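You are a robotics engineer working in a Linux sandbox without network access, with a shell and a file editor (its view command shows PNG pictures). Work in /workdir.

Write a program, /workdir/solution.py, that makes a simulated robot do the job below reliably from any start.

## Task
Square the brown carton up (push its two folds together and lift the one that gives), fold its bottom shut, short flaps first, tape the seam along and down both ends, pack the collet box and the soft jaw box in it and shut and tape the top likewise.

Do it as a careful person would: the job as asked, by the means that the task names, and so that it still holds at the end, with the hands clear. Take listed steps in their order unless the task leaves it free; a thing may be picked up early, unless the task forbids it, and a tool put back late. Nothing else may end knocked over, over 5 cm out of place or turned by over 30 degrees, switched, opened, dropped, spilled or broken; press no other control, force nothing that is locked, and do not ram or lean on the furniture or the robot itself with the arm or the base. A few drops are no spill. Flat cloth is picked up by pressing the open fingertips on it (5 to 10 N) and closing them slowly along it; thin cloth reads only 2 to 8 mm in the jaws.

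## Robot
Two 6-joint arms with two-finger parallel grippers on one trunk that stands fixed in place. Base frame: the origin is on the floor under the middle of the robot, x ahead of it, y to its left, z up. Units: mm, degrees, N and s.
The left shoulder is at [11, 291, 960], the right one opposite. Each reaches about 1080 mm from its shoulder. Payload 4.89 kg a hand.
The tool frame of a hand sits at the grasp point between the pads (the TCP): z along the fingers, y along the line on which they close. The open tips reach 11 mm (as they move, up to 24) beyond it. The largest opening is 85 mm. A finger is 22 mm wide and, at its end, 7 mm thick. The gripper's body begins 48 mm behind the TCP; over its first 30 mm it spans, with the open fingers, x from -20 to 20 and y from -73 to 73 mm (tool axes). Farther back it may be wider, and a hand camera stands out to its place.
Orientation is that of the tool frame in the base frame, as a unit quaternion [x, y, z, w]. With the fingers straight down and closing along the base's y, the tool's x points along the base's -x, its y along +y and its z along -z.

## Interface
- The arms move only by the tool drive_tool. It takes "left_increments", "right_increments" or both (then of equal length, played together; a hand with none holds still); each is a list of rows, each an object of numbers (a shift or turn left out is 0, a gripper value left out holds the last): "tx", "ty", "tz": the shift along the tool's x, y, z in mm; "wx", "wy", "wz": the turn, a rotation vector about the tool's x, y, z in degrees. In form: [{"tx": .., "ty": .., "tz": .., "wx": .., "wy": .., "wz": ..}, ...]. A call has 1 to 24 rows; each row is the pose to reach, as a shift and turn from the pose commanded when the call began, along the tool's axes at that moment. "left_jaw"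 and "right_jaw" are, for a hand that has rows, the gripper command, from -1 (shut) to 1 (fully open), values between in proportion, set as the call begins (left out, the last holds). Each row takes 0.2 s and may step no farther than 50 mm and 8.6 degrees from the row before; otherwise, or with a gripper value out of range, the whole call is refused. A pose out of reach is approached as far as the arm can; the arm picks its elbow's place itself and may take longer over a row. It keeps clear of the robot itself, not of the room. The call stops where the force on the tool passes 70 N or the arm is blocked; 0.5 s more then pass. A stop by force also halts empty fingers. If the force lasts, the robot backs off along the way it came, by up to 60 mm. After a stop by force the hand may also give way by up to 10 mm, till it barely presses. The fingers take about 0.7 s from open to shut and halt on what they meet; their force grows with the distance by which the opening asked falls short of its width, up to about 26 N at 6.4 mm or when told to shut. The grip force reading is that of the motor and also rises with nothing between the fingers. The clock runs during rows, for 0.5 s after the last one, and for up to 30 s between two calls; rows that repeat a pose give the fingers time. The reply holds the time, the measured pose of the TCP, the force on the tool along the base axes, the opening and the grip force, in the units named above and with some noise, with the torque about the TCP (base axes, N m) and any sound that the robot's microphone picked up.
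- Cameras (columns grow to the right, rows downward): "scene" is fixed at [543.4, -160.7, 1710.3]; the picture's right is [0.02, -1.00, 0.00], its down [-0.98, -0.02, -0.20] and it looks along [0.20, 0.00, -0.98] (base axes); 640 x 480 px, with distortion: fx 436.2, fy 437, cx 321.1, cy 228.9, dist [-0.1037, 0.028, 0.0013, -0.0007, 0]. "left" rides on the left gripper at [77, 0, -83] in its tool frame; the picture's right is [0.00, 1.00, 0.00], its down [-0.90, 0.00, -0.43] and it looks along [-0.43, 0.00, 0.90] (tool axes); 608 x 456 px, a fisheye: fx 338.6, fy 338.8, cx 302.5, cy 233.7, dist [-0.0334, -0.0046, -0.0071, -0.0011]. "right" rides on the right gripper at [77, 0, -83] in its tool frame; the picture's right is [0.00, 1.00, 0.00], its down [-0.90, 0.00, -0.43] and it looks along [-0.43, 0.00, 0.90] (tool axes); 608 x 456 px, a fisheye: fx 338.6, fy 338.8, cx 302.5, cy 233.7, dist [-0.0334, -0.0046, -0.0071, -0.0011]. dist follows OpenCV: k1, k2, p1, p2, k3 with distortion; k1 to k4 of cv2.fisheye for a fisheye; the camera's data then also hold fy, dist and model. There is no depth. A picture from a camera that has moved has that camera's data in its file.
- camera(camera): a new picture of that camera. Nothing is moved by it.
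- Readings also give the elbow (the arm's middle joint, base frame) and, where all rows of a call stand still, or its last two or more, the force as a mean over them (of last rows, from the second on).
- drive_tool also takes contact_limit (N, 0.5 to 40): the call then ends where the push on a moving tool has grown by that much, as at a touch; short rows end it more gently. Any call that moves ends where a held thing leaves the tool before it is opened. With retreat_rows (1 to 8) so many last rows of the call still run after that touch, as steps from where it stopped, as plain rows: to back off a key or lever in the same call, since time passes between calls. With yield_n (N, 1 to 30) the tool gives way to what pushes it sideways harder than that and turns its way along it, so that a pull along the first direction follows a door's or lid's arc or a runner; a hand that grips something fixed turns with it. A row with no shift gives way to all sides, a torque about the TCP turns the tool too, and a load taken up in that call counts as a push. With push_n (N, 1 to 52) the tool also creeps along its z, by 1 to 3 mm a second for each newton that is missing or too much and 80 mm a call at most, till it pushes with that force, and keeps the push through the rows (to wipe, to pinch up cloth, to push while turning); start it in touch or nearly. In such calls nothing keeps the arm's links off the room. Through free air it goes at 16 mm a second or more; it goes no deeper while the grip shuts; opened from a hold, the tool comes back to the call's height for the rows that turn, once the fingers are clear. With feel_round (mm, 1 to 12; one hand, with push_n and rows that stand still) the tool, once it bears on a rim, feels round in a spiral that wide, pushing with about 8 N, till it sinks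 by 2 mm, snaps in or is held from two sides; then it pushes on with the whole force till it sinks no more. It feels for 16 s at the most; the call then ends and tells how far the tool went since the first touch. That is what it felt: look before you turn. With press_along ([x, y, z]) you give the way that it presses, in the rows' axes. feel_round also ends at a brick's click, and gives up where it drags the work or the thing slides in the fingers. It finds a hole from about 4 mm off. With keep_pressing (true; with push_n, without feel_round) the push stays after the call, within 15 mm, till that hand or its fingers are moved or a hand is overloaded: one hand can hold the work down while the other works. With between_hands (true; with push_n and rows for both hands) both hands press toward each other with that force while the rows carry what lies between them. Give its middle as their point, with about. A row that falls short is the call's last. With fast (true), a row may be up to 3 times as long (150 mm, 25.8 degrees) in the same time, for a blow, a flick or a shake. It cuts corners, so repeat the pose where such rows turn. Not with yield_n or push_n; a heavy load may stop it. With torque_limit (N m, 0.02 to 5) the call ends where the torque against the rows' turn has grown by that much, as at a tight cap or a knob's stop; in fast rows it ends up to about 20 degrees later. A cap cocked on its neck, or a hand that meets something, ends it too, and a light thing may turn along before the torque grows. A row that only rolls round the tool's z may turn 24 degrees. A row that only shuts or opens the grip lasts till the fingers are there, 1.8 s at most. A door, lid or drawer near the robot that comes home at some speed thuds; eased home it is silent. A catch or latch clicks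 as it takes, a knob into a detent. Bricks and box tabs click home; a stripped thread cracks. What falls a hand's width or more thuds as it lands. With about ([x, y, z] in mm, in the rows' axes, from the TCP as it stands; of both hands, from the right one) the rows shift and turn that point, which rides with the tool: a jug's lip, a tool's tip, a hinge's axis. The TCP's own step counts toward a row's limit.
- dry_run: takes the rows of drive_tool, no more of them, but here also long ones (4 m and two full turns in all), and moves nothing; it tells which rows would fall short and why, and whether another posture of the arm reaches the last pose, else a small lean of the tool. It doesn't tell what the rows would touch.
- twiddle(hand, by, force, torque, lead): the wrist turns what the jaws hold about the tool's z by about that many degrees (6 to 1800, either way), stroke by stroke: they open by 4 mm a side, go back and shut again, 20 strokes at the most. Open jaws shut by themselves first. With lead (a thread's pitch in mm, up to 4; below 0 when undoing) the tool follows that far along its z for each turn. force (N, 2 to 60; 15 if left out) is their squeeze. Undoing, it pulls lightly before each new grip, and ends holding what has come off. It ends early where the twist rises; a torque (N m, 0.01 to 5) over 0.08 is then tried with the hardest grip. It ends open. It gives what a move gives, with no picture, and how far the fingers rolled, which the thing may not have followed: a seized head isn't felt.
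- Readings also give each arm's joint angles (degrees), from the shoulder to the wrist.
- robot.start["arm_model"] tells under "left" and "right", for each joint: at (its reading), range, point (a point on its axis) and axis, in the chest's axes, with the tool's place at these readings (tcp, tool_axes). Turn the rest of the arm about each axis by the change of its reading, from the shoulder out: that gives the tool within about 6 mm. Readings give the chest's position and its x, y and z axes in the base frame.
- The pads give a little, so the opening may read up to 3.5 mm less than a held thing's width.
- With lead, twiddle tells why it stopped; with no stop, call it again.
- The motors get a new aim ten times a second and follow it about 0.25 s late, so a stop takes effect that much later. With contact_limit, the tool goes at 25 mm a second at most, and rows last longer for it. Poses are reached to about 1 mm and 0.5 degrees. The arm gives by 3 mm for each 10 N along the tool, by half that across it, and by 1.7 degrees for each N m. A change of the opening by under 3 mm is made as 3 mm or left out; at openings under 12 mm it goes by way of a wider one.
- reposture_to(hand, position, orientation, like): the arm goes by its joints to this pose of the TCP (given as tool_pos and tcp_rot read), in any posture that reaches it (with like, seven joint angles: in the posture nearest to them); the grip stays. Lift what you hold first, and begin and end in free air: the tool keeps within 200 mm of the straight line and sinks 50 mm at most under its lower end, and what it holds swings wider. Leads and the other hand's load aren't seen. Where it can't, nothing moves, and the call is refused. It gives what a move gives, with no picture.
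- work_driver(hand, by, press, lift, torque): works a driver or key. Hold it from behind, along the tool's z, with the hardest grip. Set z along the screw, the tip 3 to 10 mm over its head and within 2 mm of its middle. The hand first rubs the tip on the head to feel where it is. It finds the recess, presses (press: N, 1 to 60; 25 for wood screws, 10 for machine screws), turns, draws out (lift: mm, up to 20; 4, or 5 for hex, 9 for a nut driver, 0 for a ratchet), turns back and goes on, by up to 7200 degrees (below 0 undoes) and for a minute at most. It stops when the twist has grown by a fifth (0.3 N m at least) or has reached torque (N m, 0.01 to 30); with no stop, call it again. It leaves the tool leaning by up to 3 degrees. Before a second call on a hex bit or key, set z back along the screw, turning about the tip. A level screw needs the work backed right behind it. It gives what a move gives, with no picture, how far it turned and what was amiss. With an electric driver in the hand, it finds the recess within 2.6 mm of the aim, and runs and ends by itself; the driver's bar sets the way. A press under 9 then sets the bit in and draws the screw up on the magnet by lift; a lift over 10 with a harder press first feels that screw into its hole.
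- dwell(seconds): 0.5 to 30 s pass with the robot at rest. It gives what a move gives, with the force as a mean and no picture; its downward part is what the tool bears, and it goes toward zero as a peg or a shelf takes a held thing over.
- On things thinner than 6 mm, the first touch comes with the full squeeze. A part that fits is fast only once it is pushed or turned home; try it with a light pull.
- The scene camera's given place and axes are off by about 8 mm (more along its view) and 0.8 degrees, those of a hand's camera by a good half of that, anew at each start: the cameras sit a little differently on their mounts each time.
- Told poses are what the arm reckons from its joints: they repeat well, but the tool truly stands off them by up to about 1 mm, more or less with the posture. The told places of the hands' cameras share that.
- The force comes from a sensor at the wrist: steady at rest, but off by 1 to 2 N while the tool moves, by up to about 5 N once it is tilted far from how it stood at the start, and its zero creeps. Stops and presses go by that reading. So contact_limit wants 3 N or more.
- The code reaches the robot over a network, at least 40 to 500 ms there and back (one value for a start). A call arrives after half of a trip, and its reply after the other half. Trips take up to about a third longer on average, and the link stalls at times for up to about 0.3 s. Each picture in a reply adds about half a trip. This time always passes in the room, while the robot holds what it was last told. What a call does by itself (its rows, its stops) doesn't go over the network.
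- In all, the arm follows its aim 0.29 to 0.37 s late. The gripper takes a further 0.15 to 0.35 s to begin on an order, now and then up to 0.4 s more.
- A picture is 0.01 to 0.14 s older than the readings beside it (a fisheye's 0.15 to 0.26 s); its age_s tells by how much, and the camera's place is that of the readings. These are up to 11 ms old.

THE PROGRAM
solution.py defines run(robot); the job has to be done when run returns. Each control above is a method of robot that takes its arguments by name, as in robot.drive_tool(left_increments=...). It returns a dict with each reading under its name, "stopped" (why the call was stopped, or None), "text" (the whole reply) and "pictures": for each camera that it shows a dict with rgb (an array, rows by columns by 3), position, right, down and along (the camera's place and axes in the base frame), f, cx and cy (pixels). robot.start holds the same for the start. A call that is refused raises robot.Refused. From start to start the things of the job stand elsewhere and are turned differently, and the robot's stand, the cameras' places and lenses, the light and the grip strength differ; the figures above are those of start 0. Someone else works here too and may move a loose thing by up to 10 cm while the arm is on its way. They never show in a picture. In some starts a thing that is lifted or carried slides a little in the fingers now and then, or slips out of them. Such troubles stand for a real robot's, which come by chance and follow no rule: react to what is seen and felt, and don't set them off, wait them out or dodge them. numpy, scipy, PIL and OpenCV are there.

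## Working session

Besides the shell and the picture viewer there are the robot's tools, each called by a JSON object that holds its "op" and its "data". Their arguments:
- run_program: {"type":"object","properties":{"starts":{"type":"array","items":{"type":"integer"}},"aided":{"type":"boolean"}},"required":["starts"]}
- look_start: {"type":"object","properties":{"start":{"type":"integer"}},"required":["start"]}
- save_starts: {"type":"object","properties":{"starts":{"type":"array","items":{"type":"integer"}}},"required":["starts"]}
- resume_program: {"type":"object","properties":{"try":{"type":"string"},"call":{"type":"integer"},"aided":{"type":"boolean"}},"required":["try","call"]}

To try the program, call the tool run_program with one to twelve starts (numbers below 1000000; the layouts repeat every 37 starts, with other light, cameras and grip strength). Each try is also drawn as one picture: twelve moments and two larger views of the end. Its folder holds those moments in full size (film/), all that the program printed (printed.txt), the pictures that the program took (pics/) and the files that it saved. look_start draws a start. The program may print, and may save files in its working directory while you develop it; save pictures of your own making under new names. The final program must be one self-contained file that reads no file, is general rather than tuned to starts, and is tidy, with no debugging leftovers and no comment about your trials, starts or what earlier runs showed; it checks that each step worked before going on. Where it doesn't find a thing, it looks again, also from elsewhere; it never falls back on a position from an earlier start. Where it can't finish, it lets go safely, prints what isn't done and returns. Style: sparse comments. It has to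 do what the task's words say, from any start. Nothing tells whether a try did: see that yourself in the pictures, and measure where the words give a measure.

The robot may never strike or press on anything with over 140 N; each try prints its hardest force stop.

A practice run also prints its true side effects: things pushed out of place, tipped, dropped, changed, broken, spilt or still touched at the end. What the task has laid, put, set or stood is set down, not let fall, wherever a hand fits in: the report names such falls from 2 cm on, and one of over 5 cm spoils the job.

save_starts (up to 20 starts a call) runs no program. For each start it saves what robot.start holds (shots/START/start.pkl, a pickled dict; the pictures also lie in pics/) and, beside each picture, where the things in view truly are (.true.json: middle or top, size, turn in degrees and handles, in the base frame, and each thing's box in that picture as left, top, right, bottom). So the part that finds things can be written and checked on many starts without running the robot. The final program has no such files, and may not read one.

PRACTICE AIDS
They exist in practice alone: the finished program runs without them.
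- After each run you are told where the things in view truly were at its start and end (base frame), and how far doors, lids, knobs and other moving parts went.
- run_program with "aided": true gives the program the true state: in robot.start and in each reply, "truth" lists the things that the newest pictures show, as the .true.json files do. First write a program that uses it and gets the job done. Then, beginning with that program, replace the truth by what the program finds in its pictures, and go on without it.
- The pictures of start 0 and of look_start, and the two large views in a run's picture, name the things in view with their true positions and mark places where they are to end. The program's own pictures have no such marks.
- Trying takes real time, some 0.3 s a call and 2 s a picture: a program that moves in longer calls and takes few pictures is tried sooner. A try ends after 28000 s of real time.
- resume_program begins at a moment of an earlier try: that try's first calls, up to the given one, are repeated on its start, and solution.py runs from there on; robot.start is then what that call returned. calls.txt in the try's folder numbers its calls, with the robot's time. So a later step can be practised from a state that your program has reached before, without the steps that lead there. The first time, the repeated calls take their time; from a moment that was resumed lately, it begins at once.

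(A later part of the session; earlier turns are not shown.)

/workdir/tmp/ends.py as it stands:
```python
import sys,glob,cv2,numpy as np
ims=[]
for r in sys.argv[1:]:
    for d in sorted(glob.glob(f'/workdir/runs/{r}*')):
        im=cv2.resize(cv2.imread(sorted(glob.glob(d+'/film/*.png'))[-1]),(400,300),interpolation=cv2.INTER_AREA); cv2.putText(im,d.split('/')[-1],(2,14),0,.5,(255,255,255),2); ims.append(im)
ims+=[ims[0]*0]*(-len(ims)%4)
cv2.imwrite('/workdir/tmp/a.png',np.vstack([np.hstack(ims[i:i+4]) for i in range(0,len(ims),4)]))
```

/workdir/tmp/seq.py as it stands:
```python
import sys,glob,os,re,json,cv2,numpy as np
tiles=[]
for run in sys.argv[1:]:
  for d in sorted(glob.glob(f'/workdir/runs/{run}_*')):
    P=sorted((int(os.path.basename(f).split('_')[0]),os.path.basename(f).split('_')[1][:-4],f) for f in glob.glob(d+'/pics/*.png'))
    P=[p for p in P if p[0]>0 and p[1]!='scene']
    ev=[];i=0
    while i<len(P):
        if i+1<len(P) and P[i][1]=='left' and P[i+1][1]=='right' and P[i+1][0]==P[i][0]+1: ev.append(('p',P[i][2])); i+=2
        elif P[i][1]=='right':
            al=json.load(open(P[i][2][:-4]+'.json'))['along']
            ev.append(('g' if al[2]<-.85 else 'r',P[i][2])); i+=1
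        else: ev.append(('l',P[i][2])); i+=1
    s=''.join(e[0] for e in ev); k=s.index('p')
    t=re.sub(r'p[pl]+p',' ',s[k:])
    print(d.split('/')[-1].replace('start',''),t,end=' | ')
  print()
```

{"op": "run_program", "data": {"starts": [384,385,386,387,388,389,390,391,392,393,394,395]}}

```text
start 384: the program ran to its end; ended at 1151 s after 452 calls; force stops 0; side effects: none; picture: runs/091_start384/film.png
truly, at the start (base frame, mm): brown carton middle [660.0, -93.0, 742.0], turned -53.0 degrees; collet box middle [747.0, 137.0, 758.0], turned -161.0 degrees; brown carton inside top [624.0, -119.0, 813.0], turned -53.0 degrees; soft jaw box middle [617.0, 224.0, 760.0], turned 106.0 degrees; brown carton back bottom flap middle [674.0, -257.0, 751.0], turned to 0.0 degrees (shut 90.0, open 0.0); brown carton back wall middle [744.0, -205.0, 751.0], turned to 178.0 degrees (shut 90.0, open 0.0); brown carton front bottom flap middle [591.0, -144.0, 742.0], turned to 0.0 degrees (shut 90.0, open 0.0); brown carton back top flap middle [813.0, -154.0, 751.0], turned to 0.0 degrees (shut 90.0, open 0.0); brown carton left bottom flap middle [576.0, -118.0, 748.0], turned to 0.0 degrees (shut 90.0, open 0.0); brown carton left wall middle [642.0, -69.0, 748.0], turned to 2.0 degrees (shut 90.0, open 0.0); brown carton front top flap middle [730.0, -41.0, 742.0], turned to 0.0 degrees (shut 90.0, open 0.0); brown carton left top flap middle [709.0, -20.0, 748.0], turned to 0.0 degrees (shut 90.0, open 0.0)
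truly, at the end (base frame, mm): brown carton middle [741.0, 10.0, 792.0], turned -44.0 degrees
truly, parts that move: brown carton back bottom flap turns from 90 (shut) to 0 (open) degrees: 0 at the start, 0 to 90.3 on the way, 90 at the end; brown carton back wall turns from 90 (shut) to 0 (open) degrees: 178 at the start, 45 to 178 on the way, 90.9 at the end; brown carton front bottom flap turns from 90 (shut) to 0 (open) degrees: 0 at the start, 0 to 90.3 on the way, 90 at the end; brown carton back top flap turns from 90 (shut) to 0 (open) degrees: 0 at the start, -43.9 to 90.1 on the way, 89.8 at the end; brown carton left bottom flap turns from 90 (shut) to 0 (open) degrees: 0 at the start, 0 to 142.7 on the way, 89.7 at the end; brown carton left wall turns from 90 (shut) to 0 (open) degrees: 2 at the start, 2 to 135 on the way, 89.1 at the end; brown carton front top flap turns from 90 (shut) to 0 (open) degrees: 0 at the start, -46.9 to 89.7 on the way, 89.7 at the end; brown carton left top flap turns from 90 (shut) to 0 (open) degrees: 0 at the start, 0 to 117.2 on the way, 89.7 at the end
The carton is packed and taped.

start 385: the program ran to its end; ended at 1039 s after 428 calls; force stops 0; side effects: none; picture: runs/091_start385/film.png
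truly, at the start (base frame, mm): brown carton middle [727.0, 47.0, 742.0], turned -62.0 degrees; collet box middle [502.0, 76.0, 758.0], turned -19.0 degrees; brown carton inside top [688.0, 26.0, 813.0], turned -62.0 degrees; soft jaw box middle [647.0, 238.0, 760.0], turned 76.0 degrees; brown carton back bottom flap middle [718.0, -117.0, 751.0], turned to 0.0 degrees (shut 90.0, open 0.0); brown carton front bottom flap middle [651.0, 6.0, 742.0], turned to 0.0 degrees (shut 90.0, open 0.0); brown carton left bottom flap middle [641.0, 34.0, 748.0], turned to 0.0 degrees (shut 90.0, open 0.0); brown carton back wall middle [794.0, -76.0, 751.0], turned to 178.0 degrees (shut 90.0, open 0.0); brown carton left wall middle [713.0, 73.0, 748.0], turned to 2.0 degrees (shut 90.0, open 0.0); brown carton left top flap middle [786.0, 112.0, 748.0], turned to 0.0 degrees (shut 90.0, open 0.0)
truly, at the end (base frame, mm): brown carton middle [716.0, 45.0, 792.0], turned -46.0 degrees
truly, parts that move: brown carton back bottom flap turns from 90 (shut) to 0 (open) degrees: 0 at the start, 0 to 90.3 on the way, 90 at the end; brown carton front bottom flap turns from 90 (shut) to 0 (open) degrees: 0 at the start, 0 to 90.3 on the way, 90 at the end; brown carton left bottom flap turns from 90 (shut) to 0 (open) degrees: 0 at the start, 0 to 150 on the way, 89.7 at the end; brown carton back wall turns from 90 (shut) to 0 (open) degrees: 178 at the start, 45 to 178 on the way, 92.1 at the end; brown carton left wall turns from 90 (shut) to 0 (open) degrees: 2 at the start, 2 to 135 on the way, 87.9 at the end; brown carton left top flap turns from 90 (shut) to 0 (open) degrees: 0 at the start, 0 to 115.5 on the way, 90 at the end; brown carton front top flap turns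 from 90 (shut) to 0 (open) degrees: 0 at the start, -42.1 to 90.3 on the way, 90.3 at the end; brown carton back top flap turns from 90 (shut) to 0 (open) degrees: 0 at the start, -48.9 to 90.3 on the way, 90.1 at the end
The carton is packed and taped.

start 386: the program ran to its end; ended at 1116 s after 458 calls; force stops 0; side effects: none; picture: runs/091_start386/film.png
truly, at the start (base frame, mm): brown carton middle [797.0, -132.0, 742.0], turned -50.0 degrees; collet box middle [610.0, 23.0, 758.0], turned -132.0 degrees; brown carton inside top [763.0, -161.0, 813.0], turned -50.0 degrees; soft jaw box middle [808.0, 167.0, 760.0], turned -14.0 degrees; brown carton left bottom flap middle [715.0, -162.0, 748.0], turned to 0.0 degrees (shut 90.0, open 0.0); brown carton front bottom flap middle [731.0, -188.0, 742.0], turned to 0.0 degrees (shut 90.0, open 0.0); brown carton back bottom flap middle [822.0, -294.0, 751.0], turned to 0.0 degrees (shut 90.0, open 0.0); brown carton left wall middle [778.0, -109.0, 748.0], turned to 2.0 degrees (shut 90.0, open 0.0); brown carton back wall middle [888.0, -239.0, 751.0], turned to 178.0 degrees (shut 90.0, open 0.0); brown carton left top flap middle [841.0, -56.0, 748.0], turned to 0.0 degrees (shut 90.0, open 0.0)
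truly, at the end (base frame, mm): brown carton middle [753.0, 25.0, 792.0], turned -45.0 degrees
truly, parts that move: brown carton left bottom flap turns from 90 (shut) to 0 (open) degrees: 0 at the start, 0 to 151.1 on the way, 89.7 at the end; brown carton front bottom flap turns from 90 (shut) to 0 (open) degrees: 0 at the start, 0 to 90.3 on the way, 90 at the end; brown carton back bottom flap turns from 90 (shut) to 0 (open) degrees: 0 at the start, 0 to 90.4 on the way, 90 at the end; brown carton left wall turns from 90 (shut) to 0 (open) degrees: 2 at the start, 2 to 135 on the way, 87.7 at the end; brown carton back wall turns from 90 (shut) to 0 (open) degrees: 178 at the start, 45 to 178 on the way, 92.3 at the end; brown carton left top flap turns from 90 (shut) to 0 (open) degrees: 0 at the start, 0 to 116.6 on the way, 89.9 at the end; brown carton front top flap turns from 90 (shut) to 0 (open) degrees: 0 at the start, -41.1 to 90.3 on the way, 90.2 at the end; brown carton back top flap turns from 90 (shut) to 0 (open) degrees: 0 at the start, -50.4 to 90.3 on the way, 90.1 at the end
The carton is packed and taped.

start 387: the program ran to its end; ended at 1017 s after 443 calls; force stops 0; side effects: none; picture: runs/091_start387/film.png
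truly, at the start (base frame, mm): brown carton middle [718.0, 11.0, 742.0], turned -45.0 degrees; collet box middle [460.0, 163.0, 758.0], turned 17.0 degrees; brown carton inside top [686.0, -21.0, 813.0], turned -45.0 degrees; soft jaw box middle [651.0, 279.0, 760.0], turned 53.0 degrees; brown carton left bottom flap middle [638.0, -26.0, 748.0], turned to 0.0 degrees (shut 90.0, open 0.0); brown carton front bottom flap middle [657.0, -50.0, 742.0], turned to 0.0 degrees (shut 90.0, open 0.0); brown carton left wall middle [696.0, 32.0, 748.0], turned to 2.0 degrees (shut 90.0, open 0.0); brown carton back bottom flap middle [756.0, -149.0, 751.0], turned to 0.0 degrees (shut 90.0, open 0.0); brown carton back wall middle [817.0, -88.0, 751.0], turned to 178.0 degrees (shut 90.0, open 0.0); brown carton left top flap middle [755.0, 90.0, 748.0], turned to 0.0 degrees (shut 90.0, open 0.0); leaflet middle [1003.0, 197.0, 873.0], turned -45.0 degrees; brown carton front top flap middle [779.0, 72.0, 742.0], turned to 0.0 degrees (shut 90.0, open 0.0)
truly, at the end (base frame, mm): brown carton middle [742.0, 29.0, 792.0], turned -46.0 degrees
truly, parts that move: brown carton left bottom flap turns from 90 (shut) to 0 (open) degrees: 0 at the start, 0 to 147.7 on the way, 89.7 at the end; brown carton front bottom flap turns from 90 (shut) to 0 (open) degrees: 0 at the start, 0 to 90.4 on the way, 90 at the end; brown carton left wall turns from 90 (shut) to 0 (open) degrees: 2 at the start, 2 to 135 on the way, 88 at the end; brown carton back bottom flap turns from 90 (shut) to 0 (open) degrees: 0 at the start, 0 to 90.4 on the way, 90 at the end; brown carton back wall turns from 90 (shut) to 0 (open) degrees: 178 at the start, 45 to 178 on the way, 92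 at the end; brown carton left top flap turns from 90 (shut) to 0 (open) degrees: 0 at the start, 0 to 116.7 on the way, 89.9 at the end; brown carton front top flap turns from 90 (shut) to 0 (open) degrees: 0 at the start, -41.2 to 90.3 on the way, 90.2 at the end; brown carton back top flap turns from 90 (shut) to 0 (open) degrees: 0 at the start, -49.4 to 90.3 on the way, 90.1 at the end
The carton is packed and taped.

start 388: the program ran to its end; ended at 1172 s after 449 calls; force stops 0; side effects: none; picture: runs/091_start388/film.png
truly, at the start (base frame, mm): brown carton middle [782.0, -153.0, 742.0], turned -67.0 degrees; collet box middle [547.0, -38.0, 758.0], turned -147.0 degrees; brown carton inside top [740.0, -170.0, 813.0], turned -67.0 degrees; soft jaw box middle [540.0, 91.0, 760.0], turned 36.0 degrees; brown carton back bottom flap middle [756.0, -315.0, 751.0], turned to 0.0 degrees (shut 90.0, open 0.0); brown carton front bottom flap middle [702.0, -186.0, 742.0], turned to 0.0 degrees (shut 90.0, open 0.0); brown carton left bottom flap middle [694.0, -157.0, 748.0], turned to 0.0 degrees (shut 90.0, open 0.0); brown carton right bottom flap middle [771.0, -342.0, 744.0], turned to -0.0 degrees (shut 90.0, open 0.0); brown carton back wall middle [836.0, -282.0, 751.0], turned to 178.0 degrees (shut 90.0, open 0.0); brown carton left wall middle [770.0, -125.0, 748.0], turned to 2.0 degrees (shut 90.0, open 0.0); brown carton right wall middle [847.0, -310.0, 744.0], turned to 2.0 degrees (shut 90.0, open 0.0); brown carton left top flap middle [846.0, -93.0, 748.0], turned to 0.0 degrees (shut 90.0, open 0.0); leaflet middle [969.0, 7.0, 873.0], turned -51.0 degrees
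truly, at the end (base frame, mm): brown carton middle [663.0, -37.0, 792.0], turned -45.0 degrees
truly, parts that move: brown carton back bottom flap turns from 90 (shut) to 0 (open) degrees: 0 at the start, 0 to 90.4 on the way, 90 at the end; brown carton front bottom flap turns from 90 (shut) to 0 (open) degrees: 0 at the start, 0 to 90.4 on the way, 90 at the end; brown carton left bottom flap turns from 90 (shut) to 0 (open) degrees: 0 at the start, 0 to 153.3 on the way, 89.7 at the end; brown carton right bottom flap turns from 90 (shut) to 0 (open) degrees: -0 at the start, -0 to 146.8 on the way, 89.7 at the end; brown carton back wall turns from 90 (shut) to 0 (open) degrees: 178 at the start, 45 to 178 on the way, 92.1 at the end; brown carton left wall turns from 90 (shut) to 0 (open) degrees: 2 at the start, 2 to 135 on the way, 87.9 at the end; brown carton right wall turns from 90 (shut) to 0 (open) degrees: 2 at the start, 2 to 135 on the way, 87.9 at the end; brown carton left top flap turns from 90 (shut) to 0 (open) degrees: 0 at the start, 0 to 116.8 on the way, 89.9 at the end
The carton is packed and taped.

start 389: the program ran to its end; ended at 1035 s after 442 calls; force stops 0; side effects: none; picture: runs/091_start389/film.png
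truly, at the start (base frame, mm): brown carton middle [699.0, -109.0, 742.0], turned -67.0 degrees; collet box middle [488.0, 60.0, 758.0], turned -138.0 degrees; brown carton inside top [658.0, -127.0, 813.0], turned -67.0 degrees; soft jaw box middle [664.0, 155.0, 760.0], turned -66.0 degrees; brown carton back bottom flap middle [676.0, -272.0, 751.0], turned to 0.0 degrees (shut 90.0, open 0.0); brown carton front bottom flap middle [620.0, -143.0, 742.0], turned to 0.0 degrees (shut 90.0, open 0.0); brown carton left bottom flap middle [612.0, -114.0, 748.0], turned to 0.0 degrees (shut 90.0, open 0.0); brown carton back wall middle [755.0, -237.0, 751.0], turned to 178.0 degrees (shut 90.0, open 0.0); brown carton left wall middle [687.0, -81.0, 748.0], turned to 2.0 degrees (shut 90.0, open 0.0); brown carton back top flap middle [834.0, -203.0, 751.0], turned to 0.0 degrees (shut 90.0, open 0.0); brown carton left top flap middle [763.0, -48.0, 748.0], turned to 0.0 degrees (shut 90.0, open 0.0); brown carton front top flap middle [778.0, -75.0, 742.0], turned to 0.0 degrees (shut 90.0, open 0.0)
truly, at the end (base frame, mm): brown carton middle [689.0, -40.0, 792.0], turned -45.0 degrees
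truly, parts that move: brown carton back bottom flap turns from 90 (shut) to 0 (open) degrees: 0 at the start, 0 to 90.3 on the way, 90 at the end; brown carton front bottom flap turns from 90 (shut) to 0 (open) degrees: 0 at the start, 0 to 90.4 on the way, 90 at the end; brown carton left bottom flap turns from 90 (shut) to 0 (open) degrees: 0 at the start, 0 to 151.9 on the way, 89.7 at the end; brown carton back wall turns from 90 (shut) to 0 (open) degrees: 178 at the start, 45 to 178 on the way, 92.2 at the end; brown carton left wall turns from 90 (shut) to 0 (open) degrees: 2 at the start, 2 to 135 on the way, 87.8 at the end; brown carton back top flap turns from 90 (shut) to 0 (open) degrees: 0 at the start, -48.9 to 90.3 on the way, 90 at the end; brown carton left top flap turns from 90 (shut) to 0 (open) degrees: 0 at the start, 0 to 117.8 on the way, 89.7 at the end; brown carton front top flap turns from 90 (shut) to 0 (open) degrees: 0 at the start, -42.3 to 90.1 on the way, 90.1 at the end
The carton is packed and taped.

start 390: the program ran to its end; ended at 1223 s after 424 calls; force stops 0; side effects: none; picture: runs/091_start390/film.png
truly, at the start (base frame, mm): brown carton middle [718.0, -131.0, 742.0], turned -45.0 degrees; collet box middle [503.0, 51.0, 758.0], turned 139.0 degrees; brown carton inside top [686.0, -162.0, 813.0], turned -45.0 degrees; soft jaw box middle [669.0, 106.0, 760.0], turned 47.0 degrees; brown carton back bottom flap middle [756.0, -291.0, 751.0], turned to 0.0 degrees (shut 90.0, open 0.0); brown carton front bottom flap middle [657.0, -192.0, 742.0], turned to 0.0 degrees (shut 90.0, open 0.0); brown carton left bottom flap middle [638.0, -168.0, 748.0], turned to 0.0 degrees (shut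 90.0, open 0.0); brown carton back wall middle [817.0, -230.0, 751.0], turned to 178.0 degrees (shut 90.0, open 0.0); brown carton left wall middle [696.0, -110.0, 748.0], turned to 2.0 degrees (shut 90.0, open 0.0); brown carton back top flap middle [878.0, -169.0, 751.0], turned to 0.0 degrees (shut 90.0, open 0.0); brown carton left top flap middle [755.0, -51.0, 748.0], turned to 0.0 degrees (shut 90.0, open 0.0); brown carton front top flap middle [779.0, -70.0, 742.0], turned to 0.0 degrees (shut 90.0, open 0.0)
truly, at the end (base frame, mm): brown carton middle [711.0, -19.0, 792.0], turned -46.0 degrees
truly, parts that move: brown carton back bottom flap turns from 90 (shut) to 0 (open) degrees: 0 at the start, 0 to 90.3 on the way, 90 at the end; brown carton front bottom flap turns from 90 (shut) to 0 (open) degrees: 0 at the start, 0 to 90.3 on the way, 90 at the end; brown carton left bottom flap turns from 90 (shut) to 0 (open) degrees: 0 at the start, 0 to 148.7 on the way, 89.7 at the end; brown carton back wall turns from 90 (shut) to 0 (open) degrees: 178 at the start, 45 to 178 on the way, 91.8 at the end; brown carton left wall turns from 90 (shut) to 0 (open) degrees: 2 at the start, 2 to 135 on the way, 88.2 at the end; brown carton back top flap turns from 90 (shut) to 0 (open) degrees: 0 at the start, -50.4 to 90.3 on the way, 90.1 at the end; brown carton left top flap turns from 90 (shut) to 0 (open) degrees: 0 at the start, 0 to 116.7 on the way, 89.9 at the end; brown carton front top flap turns from 90 (shut) to 0 (open) degrees: 0 at the start, -41 to 90.3 on the way, 90.2 at the end
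The carton is packed and taped.

start 391: the program ran to its end; ended at 1211 s after 465 calls; force stops 0; side effects: none; picture: runs/091_start391/film.png
truly, at the start (base frame, mm): brown carton middle [736.0, -145.0, 742.0], turned -18.0 degrees; collet box middle [632.0, 62.0, 758.0], turned 97.0 degrees; brown carton inside top [723.0, -188.0, 813.0], turned -18.0 degrees; soft jaw box middle [789.0, 63.0, 760.0], turned 143.0 degrees; brown carton left bottom flap middle [683.0, -215.0, 748.0], turned to 0.0 degrees (shut 90.0, open 0.0); brown carton front bottom flap middle [710.0, -228.0, 742.0], turned to 0.0 degrees (shut 90.0, open 0.0); brown carton back bottom flap middle [843.0, -270.0, 751.0], turned to 0.0 degrees (shut 90.0, open 0.0); leaflet middle [1026.0, 110.0, 873.0], turned -34.0 degrees; brown carton left top flap middle [733.0, -58.0, 748.0], turned to 0.0 degrees (shut 90.0, open 0.0); brown carton left wall middle [708.0, -136.0, 748.0], turned to 2.0 degrees (shut 90.0, open 0.0); brown carton front top flap middle [763.0, -63.0, 742.0], turned to 0.0 degrees (shut 90.0, open 0.0); brown carton back wall middle [870.0, -188.0, 751.0], turned to 178.0 degrees (shut 90.0, open 0.0)
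truly, at the end (base frame, mm): brown carton middle [723.0, -5.0, 792.0], turned -46.0 degrees
truly, parts that move: brown carton left bottom flap turns from 90 (shut) to 0 (open) degrees: 0 at the start, 0 to 150.7 on the way, 89.7 at the end; brown carton front bottom flap turns from 90 (shut) to 0 (open) degrees: 0 at the start, 0 to 90.4 on the way, 90 at the end; brown carton back bottom flap turns from 90 (shut) to 0 (open) degrees: 0 at the start, 0 to 90.3 on the way, 90 at the end; brown carton left top flap turns from 90 (shut) to 0 (open) degrees: 0 at the start, 0 to 117.7 on the way, 89.9 at the end; brown carton left wall turns from 90 (shut) to 0 (open) degrees: 2 at the start, 2 to 135 on the way, 88 at the end; brown carton front top flap turns from 90 (shut) to 0 (open) degrees: 0 at the start, -41.6 to 90.3 on the way, 90.2 at the end; brown carton back wall turns from 90 (shut) to 0 (open) degrees: 178 at the start, 45 to 178 on the way, 92 at the end; brown carton back top flap turns from 90 (shut) to 0 (open) degrees: 0 at the start, -50.3 to 90.3 on the way, 90.1 at the end
The carton is packed and taped.

start 392: the program ran to its end; ended at 1145 s after 485 calls; force stops 0; side effects: none; picture: runs/091_start392/film.png
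truly, at the start (base frame, mm): collet box middle [589.0, 45.0, 758.0], turned 159.0 degrees; brown carton inside top [773.0, -19.0, 813.0], turned -67.0 degrees; soft jaw box middle [714.0, 211.0, 760.0], turned 108.0 degrees; brown carton back bottom flap middle [790.0, -163.0, 751.0], turned to 0.0 degrees (shut 90.0, open 0.0); brown carton front bottom flap middle [735.0, -35.0, 742.0], turned to 0.0 degrees (shut 90.0, open 0.0); brown carton left bottom flap middle [726.0, -6.0, 748.0], turned to 0.0 degrees (shut 90.0, open 0.0); brown carton back wall middle [870.0, -129.0, 751.0], turned to 178.0 degrees (shut 90.0, open 0.0); brown carton left wall middle [802.0, 27.0, 748.0], turned to 2.0 degrees (shut 90.0, open 0.0); brown carton back top flap middle [949.0, -95.0, 751.0], turned to 0.0 degrees (shut 90.0, open 0.0); brown carton front top flap middle [893.0, 34.0, 742.0], turned to 0.0 degrees (shut 90.0, open 0.0); brown carton left top flap middle [877.0, 60.0, 748.0], turned to 0.0 degrees (shut 90.0, open 0.0)
truly, at the end (base frame, mm): brown carton middle [743.0, 14.0, 792.0], turned -45.0 degrees
truly, parts that move: brown carton back bottom flap turns from 90 (shut) to 0 (open) degrees: 0 at the start, 0 to 90.4 on the way, 90 at the end; brown carton front bottom flap turns from 90 (shut) to 0 (open) degrees: 0 at the start, 0 to 90.3 on the way, 90 at the end; brown carton left bottom flap turns from 90 (shut) to 0 (open) degrees: 0 at the start, 0 to 160.9 on the way, 89.7 at the end; brown carton back wall turns from 90 (shut) to 0 (open) degrees: 178 at the start, 45 to 178 on the way, 90.9 at the end; brown carton left wall turns from 90 (shut) to 0 (open) degrees: 2 at the start, 2 to 135 on the way, 89.1 at the end; brown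 carton back top flap turns from 90 (shut) to 0 (open) degrees: 0 at the start, -47.8 to 90.3 on the way, 90.1 at the end; brown carton front top flap turns from 90 (shut) to 0 (open) degrees: 0 at the start, -42.9 to 90.3 on the way, 90.2 at the end; brown carton left top flap turns from 90 (shut) to 0 (open) degrees: 0 at the start, 0 to 116.9 on the way, 89.9 at the end
The carton is packed and taped.

start 393: the program ran to its end; ended at 1195 s after 439 calls; force stops 0; side effects: none; picture: runs/091_start393/film.png
truly, at the start (base frame, mm): brown carton middle [691.0, -64.0, 742.0], turned -49.0 degrees; collet box middle [563.0, 67.0, 758.0], turned 111.0 degrees; brown carton inside top [658.0, -93.0, 813.0], turned -49.0 degrees; soft jaw box middle [600.0, 187.0, 760.0], turned 109.0 degrees; leaflet middle [898.0, 135.0, 873.0], turned -42.0 degrees; brown carton back bottom flap middle [719.0, -226.0, 751.0], turned to 0.0 degrees (shut 90.0, open 0.0); brown carton left top flap middle [734.0, 13.0, 748.0], turned to 0.0 degrees (shut 90.0, open 0.0); brown carton front bottom flap middle [627.0, -120.0, 742.0], turned to 0.0 degrees (shut 90.0, open 0.0); brown carton left bottom flap middle [610.0, -95.0, 748.0], turned to 0.0 degrees (shut 90.0, open 0.0); brown carton front top flap middle [756.0, -7.0, 742.0], turned to 0.0 degrees (shut 90.0, open 0.0); brown carton left wall middle [672.0, -41.0, 748.0], turned to 2.0 degrees (shut 90.0, open 0.0); brown carton back wall middle [784.0, -169.0, 751.0], turned to 178.0 degrees (shut 90.0, open 0.0)
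truly, at the end (base frame, mm): brown carton middle [720.0, -37.0, 792.0], turned -46.0 degrees
truly, parts that move: brown carton back bottom flap turns from 90 (shut) to 0 (open) degrees: 0 at the start, 0 to 90.3 on the way, 90 at the end; brown carton left top flap turns from 90 (shut) to 0 (open) degrees: 0 at the start, 0 to 116.7 on the way, 89.9 at the end; brown carton front bottom flap turns from 90 (shut) to 0 (open) degrees: 0 at the start, 0 to 90.3 on the way, 90 at the end; brown carton left bottom flap turns from 90 (shut) to 0 (open) degrees: 0 at the start, 0 to 149.3 on the way, 89.7 at the end; brown carton front top flap turns from 90 (shut) to 0 (open) degrees: 0 at the start, -47.5 to 90.3 on the way, 90.2 at the end; brown carton left wall turns from 90 (shut) to 0 (open) degrees: 2 at the start, 2 to 135 on the way, 87.9 at the end; brown carton back wall turns from 90 (shut) to 0 (open) degrees: 178 at the start, 45 to 178 on the way, 92.1 at the end; brown carton back top flap turns from 90 (shut) to 0 (open) degrees: 0 at the start, -42.8 to 90.3 on the way, 90.1 at the end
The carton is packed and taped.

start 394: the program ran to its end; ended at 1149 s after 460 calls; force stops 0; side effects: none; picture: runs/091_start394/film.png
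truly, at the start (base frame, mm): brown carton middle [824.0, -95.0, 742.0], turned -45.0 degrees; collet box middle [670.0, 4.0, 758.0], turned 146.0 degrees; brown carton inside top [792.0, -127.0, 813.0], turned -45.0 degrees; soft jaw box middle [788.0, 119.0, 760.0], turned 46.0 degrees; brown carton left bottom flap middle [744.0, -132.0, 748.0], turned to 0.0 degrees (shut 90.0, open 0.0); brown carton front bottom flap middle [763.0, -157.0, 742.0], turned to 0.0 degrees (shut 90.0, open 0.0); brown carton back bottom flap middle [862.0, -255.0, 751.0], turned to 0.0 degrees (shut 90.0, open 0.0); brown carton left wall middle [802.0, -74.0, 748.0], turned to 2.0 degrees (shut 90.0, open 0.0)
truly, at the end (base frame, mm): brown carton middle [744.0, 15.0, 792.0], turned -46.0 degrees
truly, parts that move: brown carton left bottom flap turns from 90 (shut) to 0 (open) degrees: 0 at the start, 0 to 152.1 on the way, 89.7 at the end; brown carton front bottom flap turns from 90 (shut) to 0 (open) degrees: 0 at the start, 0 to 90.4 on the way, 90 at the end; brown carton back bottom flap turns from 90 (shut) to 0 (open) degrees: 0 at the start, 0 to 90.3 on the way, 90 at the end; brown carton left wall turns from 90 (shut) to 0 (open) degrees: 2 at the start, 2 to 135 on the way, 88.1 at the end; brown carton left top flap turns from 90 (shut) to 0 (open) degrees: 0 at the start, 0 to 117.9 on the way, 89.7 at the end; brown carton front top flap turns from 90 (shut) to 0 (open) degrees: 0 at the start, -42.9 to 89.9 on the way, 89.8 at the end; brown carton back wall turns from 90 (shut) to 0 (open) degrees: 178 at the start, 45 to 178 on the way, 91.9 at the end; brown carton back top flap turns from 90 (shut) to 0 (open) degrees: 0 at the start, -47 to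 90.1 on the way, 89.8 at the end
The carton is packed and taped.

start 395: the program ran to its end; ended at 1209 s after 448 calls; force stops 0; side effects: none; picture: runs/091_start395/film.png
truly, at the start (base frame, mm): brown carton middle [753.0, -166.0, 742.0], turned -45.0 degrees; collet box middle [573.0, -124.0, 758.0], turned 37.0 degrees; brown carton inside top [722.0, -198.0, 813.0], turned -45.0 degrees; soft jaw box middle [515.0, 46.0, 760.0], turned 132.0 degrees; brown carton left bottom flap middle [673.0, -203.0, 748.0], turned to 0.0 degrees (shut 90.0, open 0.0); brown carton front bottom flap middle [692.0, -227.0, 742.0], turned to 0.0 degrees (shut 90.0, open 0.0); brown carton back bottom flap middle [791.0, -326.0, 751.0], turned to 0.0 degrees (shut 90.0, open 0.0); brown carton left wall middle [732.0, -145.0, 748.0], turned to 2.0 degrees (shut 90.0, open 0.0); brown carton left top flap middle [790.0, -87.0, 748.0], turned to 0.0 degrees (shut 90.0, open 0.0); brown carton front top flap middle [814.0, -105.0, 742.0], turned to 0.0 degrees (shut 90.0, open 0.0); brown carton back wall middle [852.0, -265.0, 751.0], turned to 178.0 degrees (shut 90.0, open 0.0)
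truly, at the end (base frame, mm): brown carton middle [709.0, -21.0, 792.0], turned -45.0 degrees
truly, parts that move: brown carton left bottom flap turns from 90 (shut) to 0 (open) degrees: 0 at the start, 0 to 148.1 on the way, 89.7 at the end; brown carton front bottom flap turns from 90 (shut) to 0 (open) degrees: 0 at the start, 0 to 90.3 on the way, 90 at the end; brown carton back bottom flap turns from 90 (shut) to 0 (open) degrees: 0 at the start, 0 to 90.3 on the way, 90 at the end; brown carton left wall turns from 90 (shut) to 0 (open) degrees: 2 at the start, 2 to 135 on the way, 87.9 at the end; brown carton left top flap turns from 90 (shut) to 0 (open) degrees: 0 at the start, 0 to 117.1 on the way, 89.9 at the end; brown carton front top flap turns from 90 (shut) to 0 (open) degrees: 0 at the start, -44.4 to 90.3 on the way, 90.2 at the end; brown carton back wall turns from 90 (shut) to 0 (open) degrees: 178 at the start, 45 to 178 on the way, 92.1 at the end; brown carton back top flap turns from 90 (shut) to 0 (open) degrees: 0 at the start, -48.5 to 90.3 on the way, 90.1 at the end
The carton is packed and taped.
```

```bash
cd /workdir; python3 tmp/ver.py 091; python3 tmp/ends.py 091; python3 tmp/seq.py 091
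```

```text
start384 3 pppppprrlrrrrprppppppllpllplppprrlrrrrpr
start385 2 pppppprrlrrrrprppppppllpllplppprrlrrrrpr
start386 2 pppppprrrlrrrrprppppppllpllplppprrlrrrrprr
start387 2 pppppprrlrrrrprppppppllpllpllplppprrlrrrrpr
start388 2 pppppprrrlrrrrprppppppllpllplppprrlrrrrpr
start389 2 pppppprrlrrrrprppppppllpllplppprrlrrrrpr
start390 2 plrpppprrlrrrrprppppppllpllplppprrlrrrrpr
start391 2 ppplrpprrrlrrrrprppppppllpllplpplrrrlrrrrprr
start392 2 pppppprrlrrrrprpppppplllpllplppprrrrrlrrrrprr
start393 2 ppplrpprrrlrrrrprppppppllpllplppprrlrrrrprr
start394 2 pppppprrrlrrrrprppppppllpllplppprrlrrrrprr
start395 2 pppppprrrlrrrrprppppppllpllplppprrlrrrrprr
091_384  grlrrrrpg grlrrrrpg | 091_385  grlrrrrpg grlrrrrpg | 091_386  ggrlrrrrpg grlrrrrpgg | 091_387  grlrrrrpg grlrrrrpg | 091_388  ggrlrrrrpg grlrrrrpg | 091_389  grlrrrrpg grlrrrrpg | 091_390 plr grlrrrrpg grlrrrrpg | 091_391  lrppggrlrrrrpg lrgrlrrrrpgg | 091_392  grlrrrrpg ggggrlrrrrpgg | 091_393  lrppggrlrrrrpg grlrrrrpgg | 091_394  ggrlrrrrpg grlrrrrpgg | 091_395  ggrlrrrrpg grlrrrrpgg | 
```

View /workdir/tmp/ver0.png

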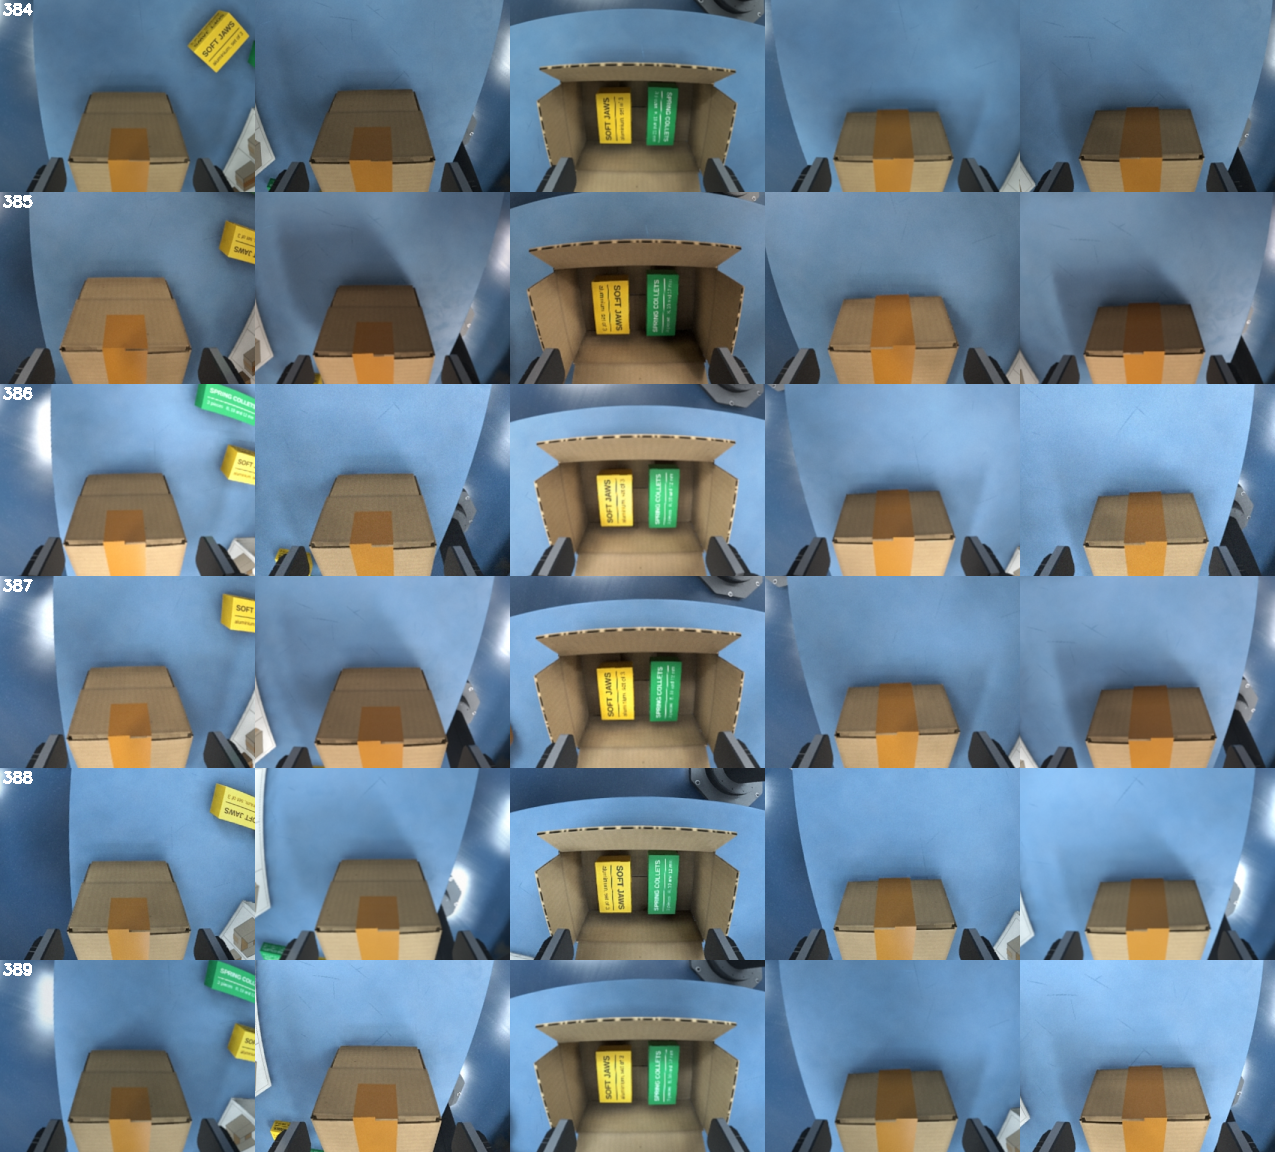

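View /workdir/tmp/ver1.png

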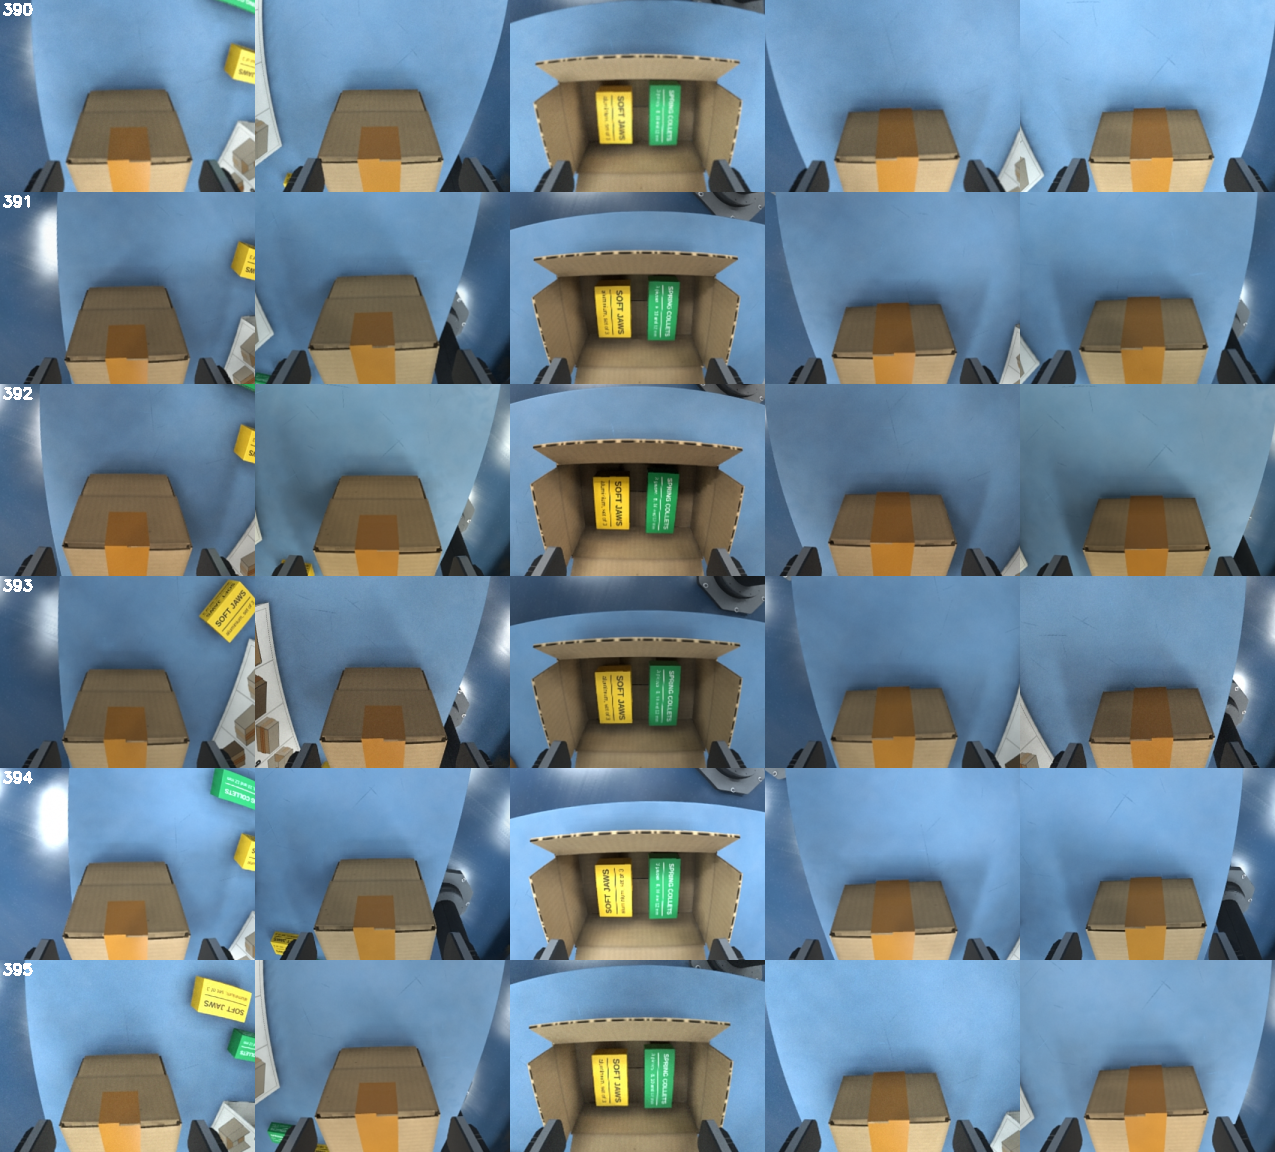

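View /workdir/tmp/a.png

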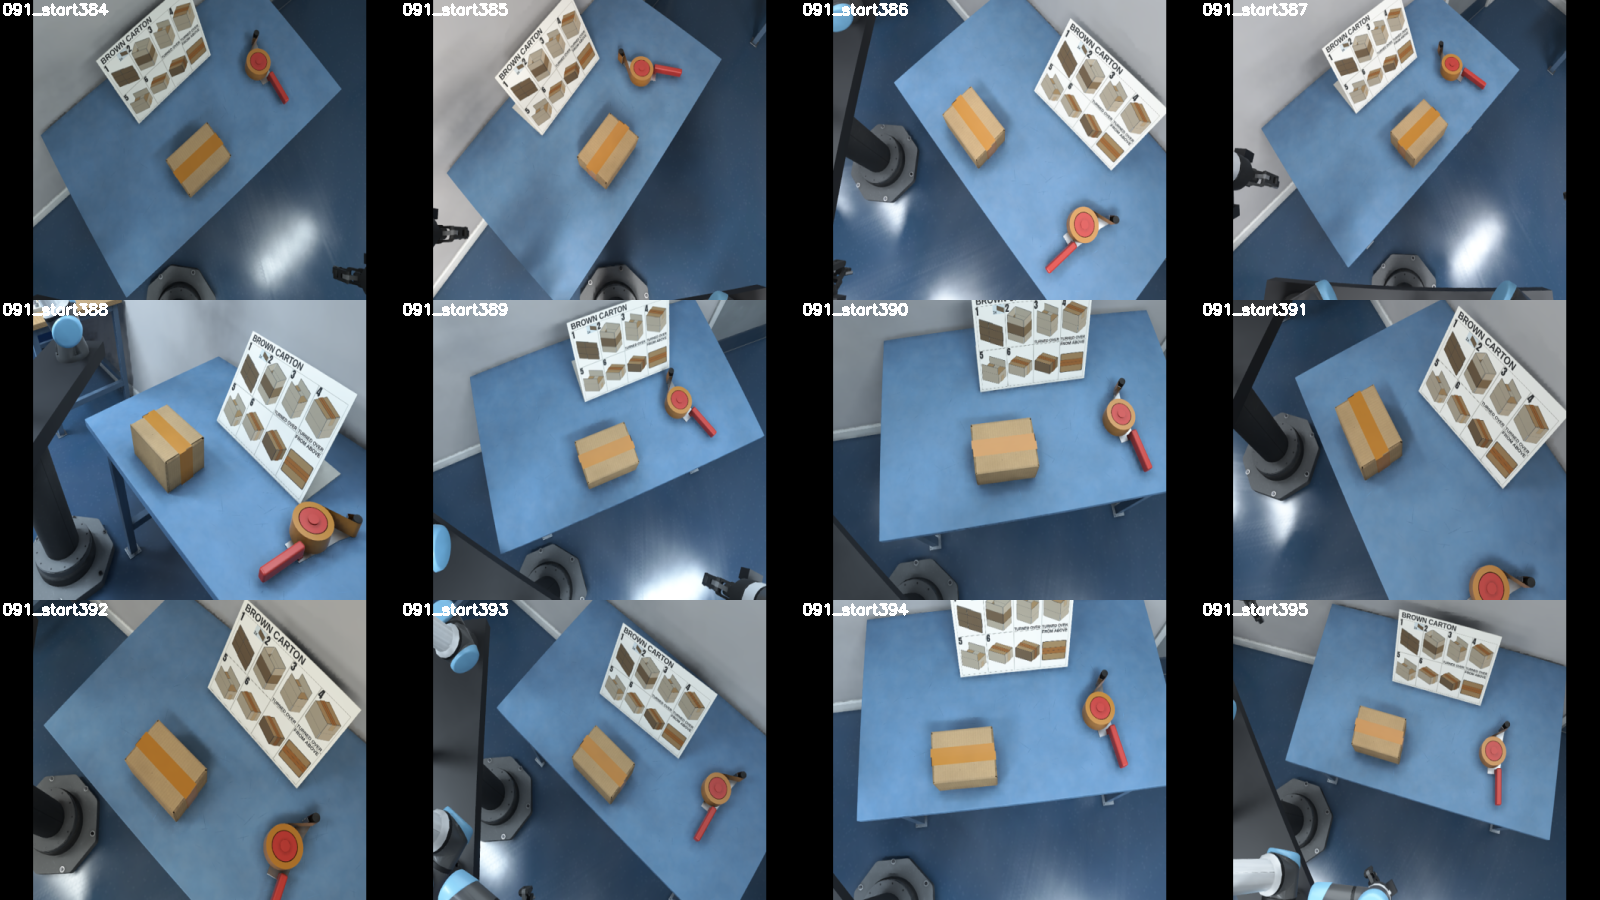

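```bash
cd /workdir; head -c 600 runs/091_start392/calls.txt; echo; ls runs/091_start392; for r in 084 085 091; do for d in runs/${r}_start*; do n=$(grep -c -i -E "left the tool" $d/calls.txt); m=$(grep -c -i -E "thud" $d/calls.txt); if [ "$n$m" != "00" ]; then echo $d lost=$n thud=$m; grep -i -E "left the tool|thud" $d/calls.txt | cut -c1-220; fi; done; done; cat tmp/seq.py
```

```text
1 3.5 s drive_tool
2 3.6 s camera
3 8.5 s drive_tool
4 9.6 s dwell
5 9.7 s camera
6 14.1 s drive_tool
7 15.2 s dwell
8 15.3 s camera
9 17.1 s drive_tool
10 18.2 s dwell
11 18.3 s camera
12 22.7 s drive_tool
13 23.8 s dwell
14 23.8 s camera
15 29.5 s drive_tool
16 32.2 s drive_tool
17 36.8 s drive_tool
18 37.9 s dwell
19 38.0 s camera
20 40.0 s drive_tool
21 41.1 s dwell
22 41.1 s camera
23 45.5 s drive_tool
24 46.6 s dwell
25 46.7 s camera
26 51.1 s drive_tool
27 52.2 s dwell
28 52.3 s camera
29 57.9 s drive_tool
30 60.7 s drive_tool
31 60.8 s camera
32 62.2 s camera
33 65.4 s drive_tool
34 66
calls.txt
film
film.png
pics
printed.txt
solution.py
import sys,glob,os,re,json,cv2,numpy as np
tiles=[]
for run in sys.argv[1:]:
  for d in sorted(glob.glob(f'/workdir/runs/{run}_*')):
    P=sorted((int(os.path.basename(f).split('_')[0]),os.path.basename(f).split('_')[1][:-4],f) for f in glob.glob(d+'/pics/*.png'))
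    P=[p for p in P if p[0]>0 and p[1]!='scene']
    ev=[];i=0
    while i<len(P):
        if i+1<len(P) and P[i][1]=='left' and P[i+1][1]=='right' and P[i+1][0]==P[i][0]+1: ev.append(('p',P[i][2])); i+=2
        elif P[i][1]=='right':
            al=json.load(open(P[i][2][:-4]+'.json'))['along']
            ev.append(('g' if al[2]<-.85 else 'r',P[i][2])); i+=1
        else: ev.append(('l',P[i][2])); i+=1
    s=''.join(e[0] for e in ev); k=s.index('p')
    t=re.sub(r'p[pl]+p',' ',s[k:])
    print(d.split('/')[-1].replace('start',''),t,end=' | ')
  print()
```

```bash
cd /workdir; cat > tmp/look392.py <<'E'
import glob,os,cv2,numpy as np
def row(d,cam,sel):
    P=sorted((int(os.path.basename(f).split('_')[0]),f) for f in glob.glob(f'runs/{d}/pics/*_{cam}.png'))
    out=[]
    for n,f in sel(P):
        im=cv2.resize(cv2.imread(f),(240,180)); cv2.putText(im,f'{d[-3:]} #{n}',(3,14),0,.5,(255,255,255),2); out.append(im)
    while len(out)<7: out.append(np.zeros((180,240,3),np.uint8))
    return np.hstack(out[:7])
rows=[row('091_start392','right',lambda P:P[-15:-8]),row('091_start392','left',lambda P:P[-16:-9]),row('091_start387','left',lambda P:P[-16:-9]),row('091_start387','left',lambda P:P[-9:-2])]
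cv2.imwrite('tmp/b.png',np.vstack(rows))
E
python3 tmp/look392.py
```

```text
(no output)
```

View /workdir/tmp/b.png

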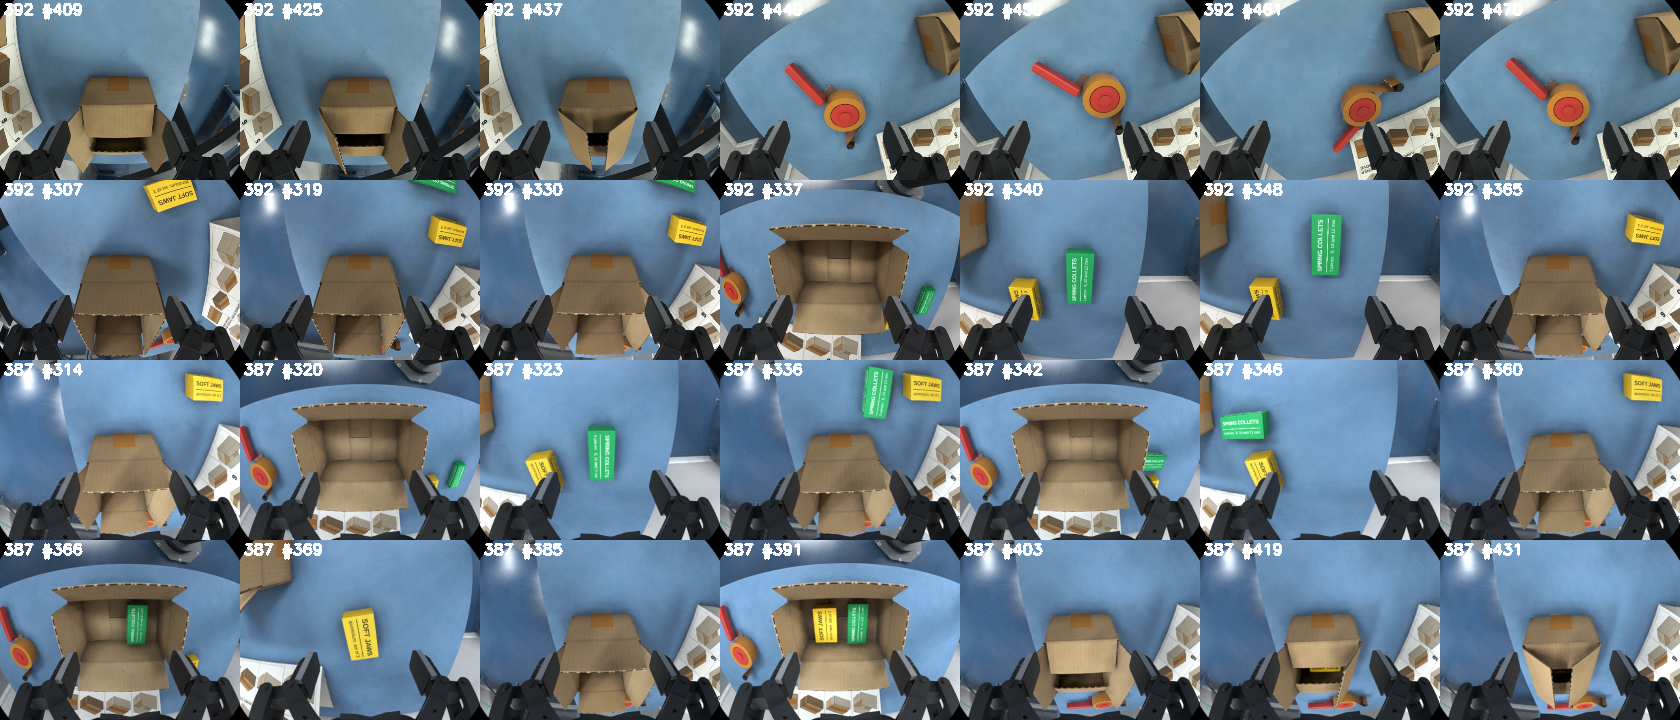

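```bash
cd /workdir; cmp solution.py runs/091_start395/solution.py && echo "solution.py is the file last run"; grep -n -E "open\(|pickle|truth|imwrite|np\.load" solution.py; python3 -c "import ast;ast.parse(open('solution.py').read());print('ok')"
```

```text
solution.py is the file last run
ok
```

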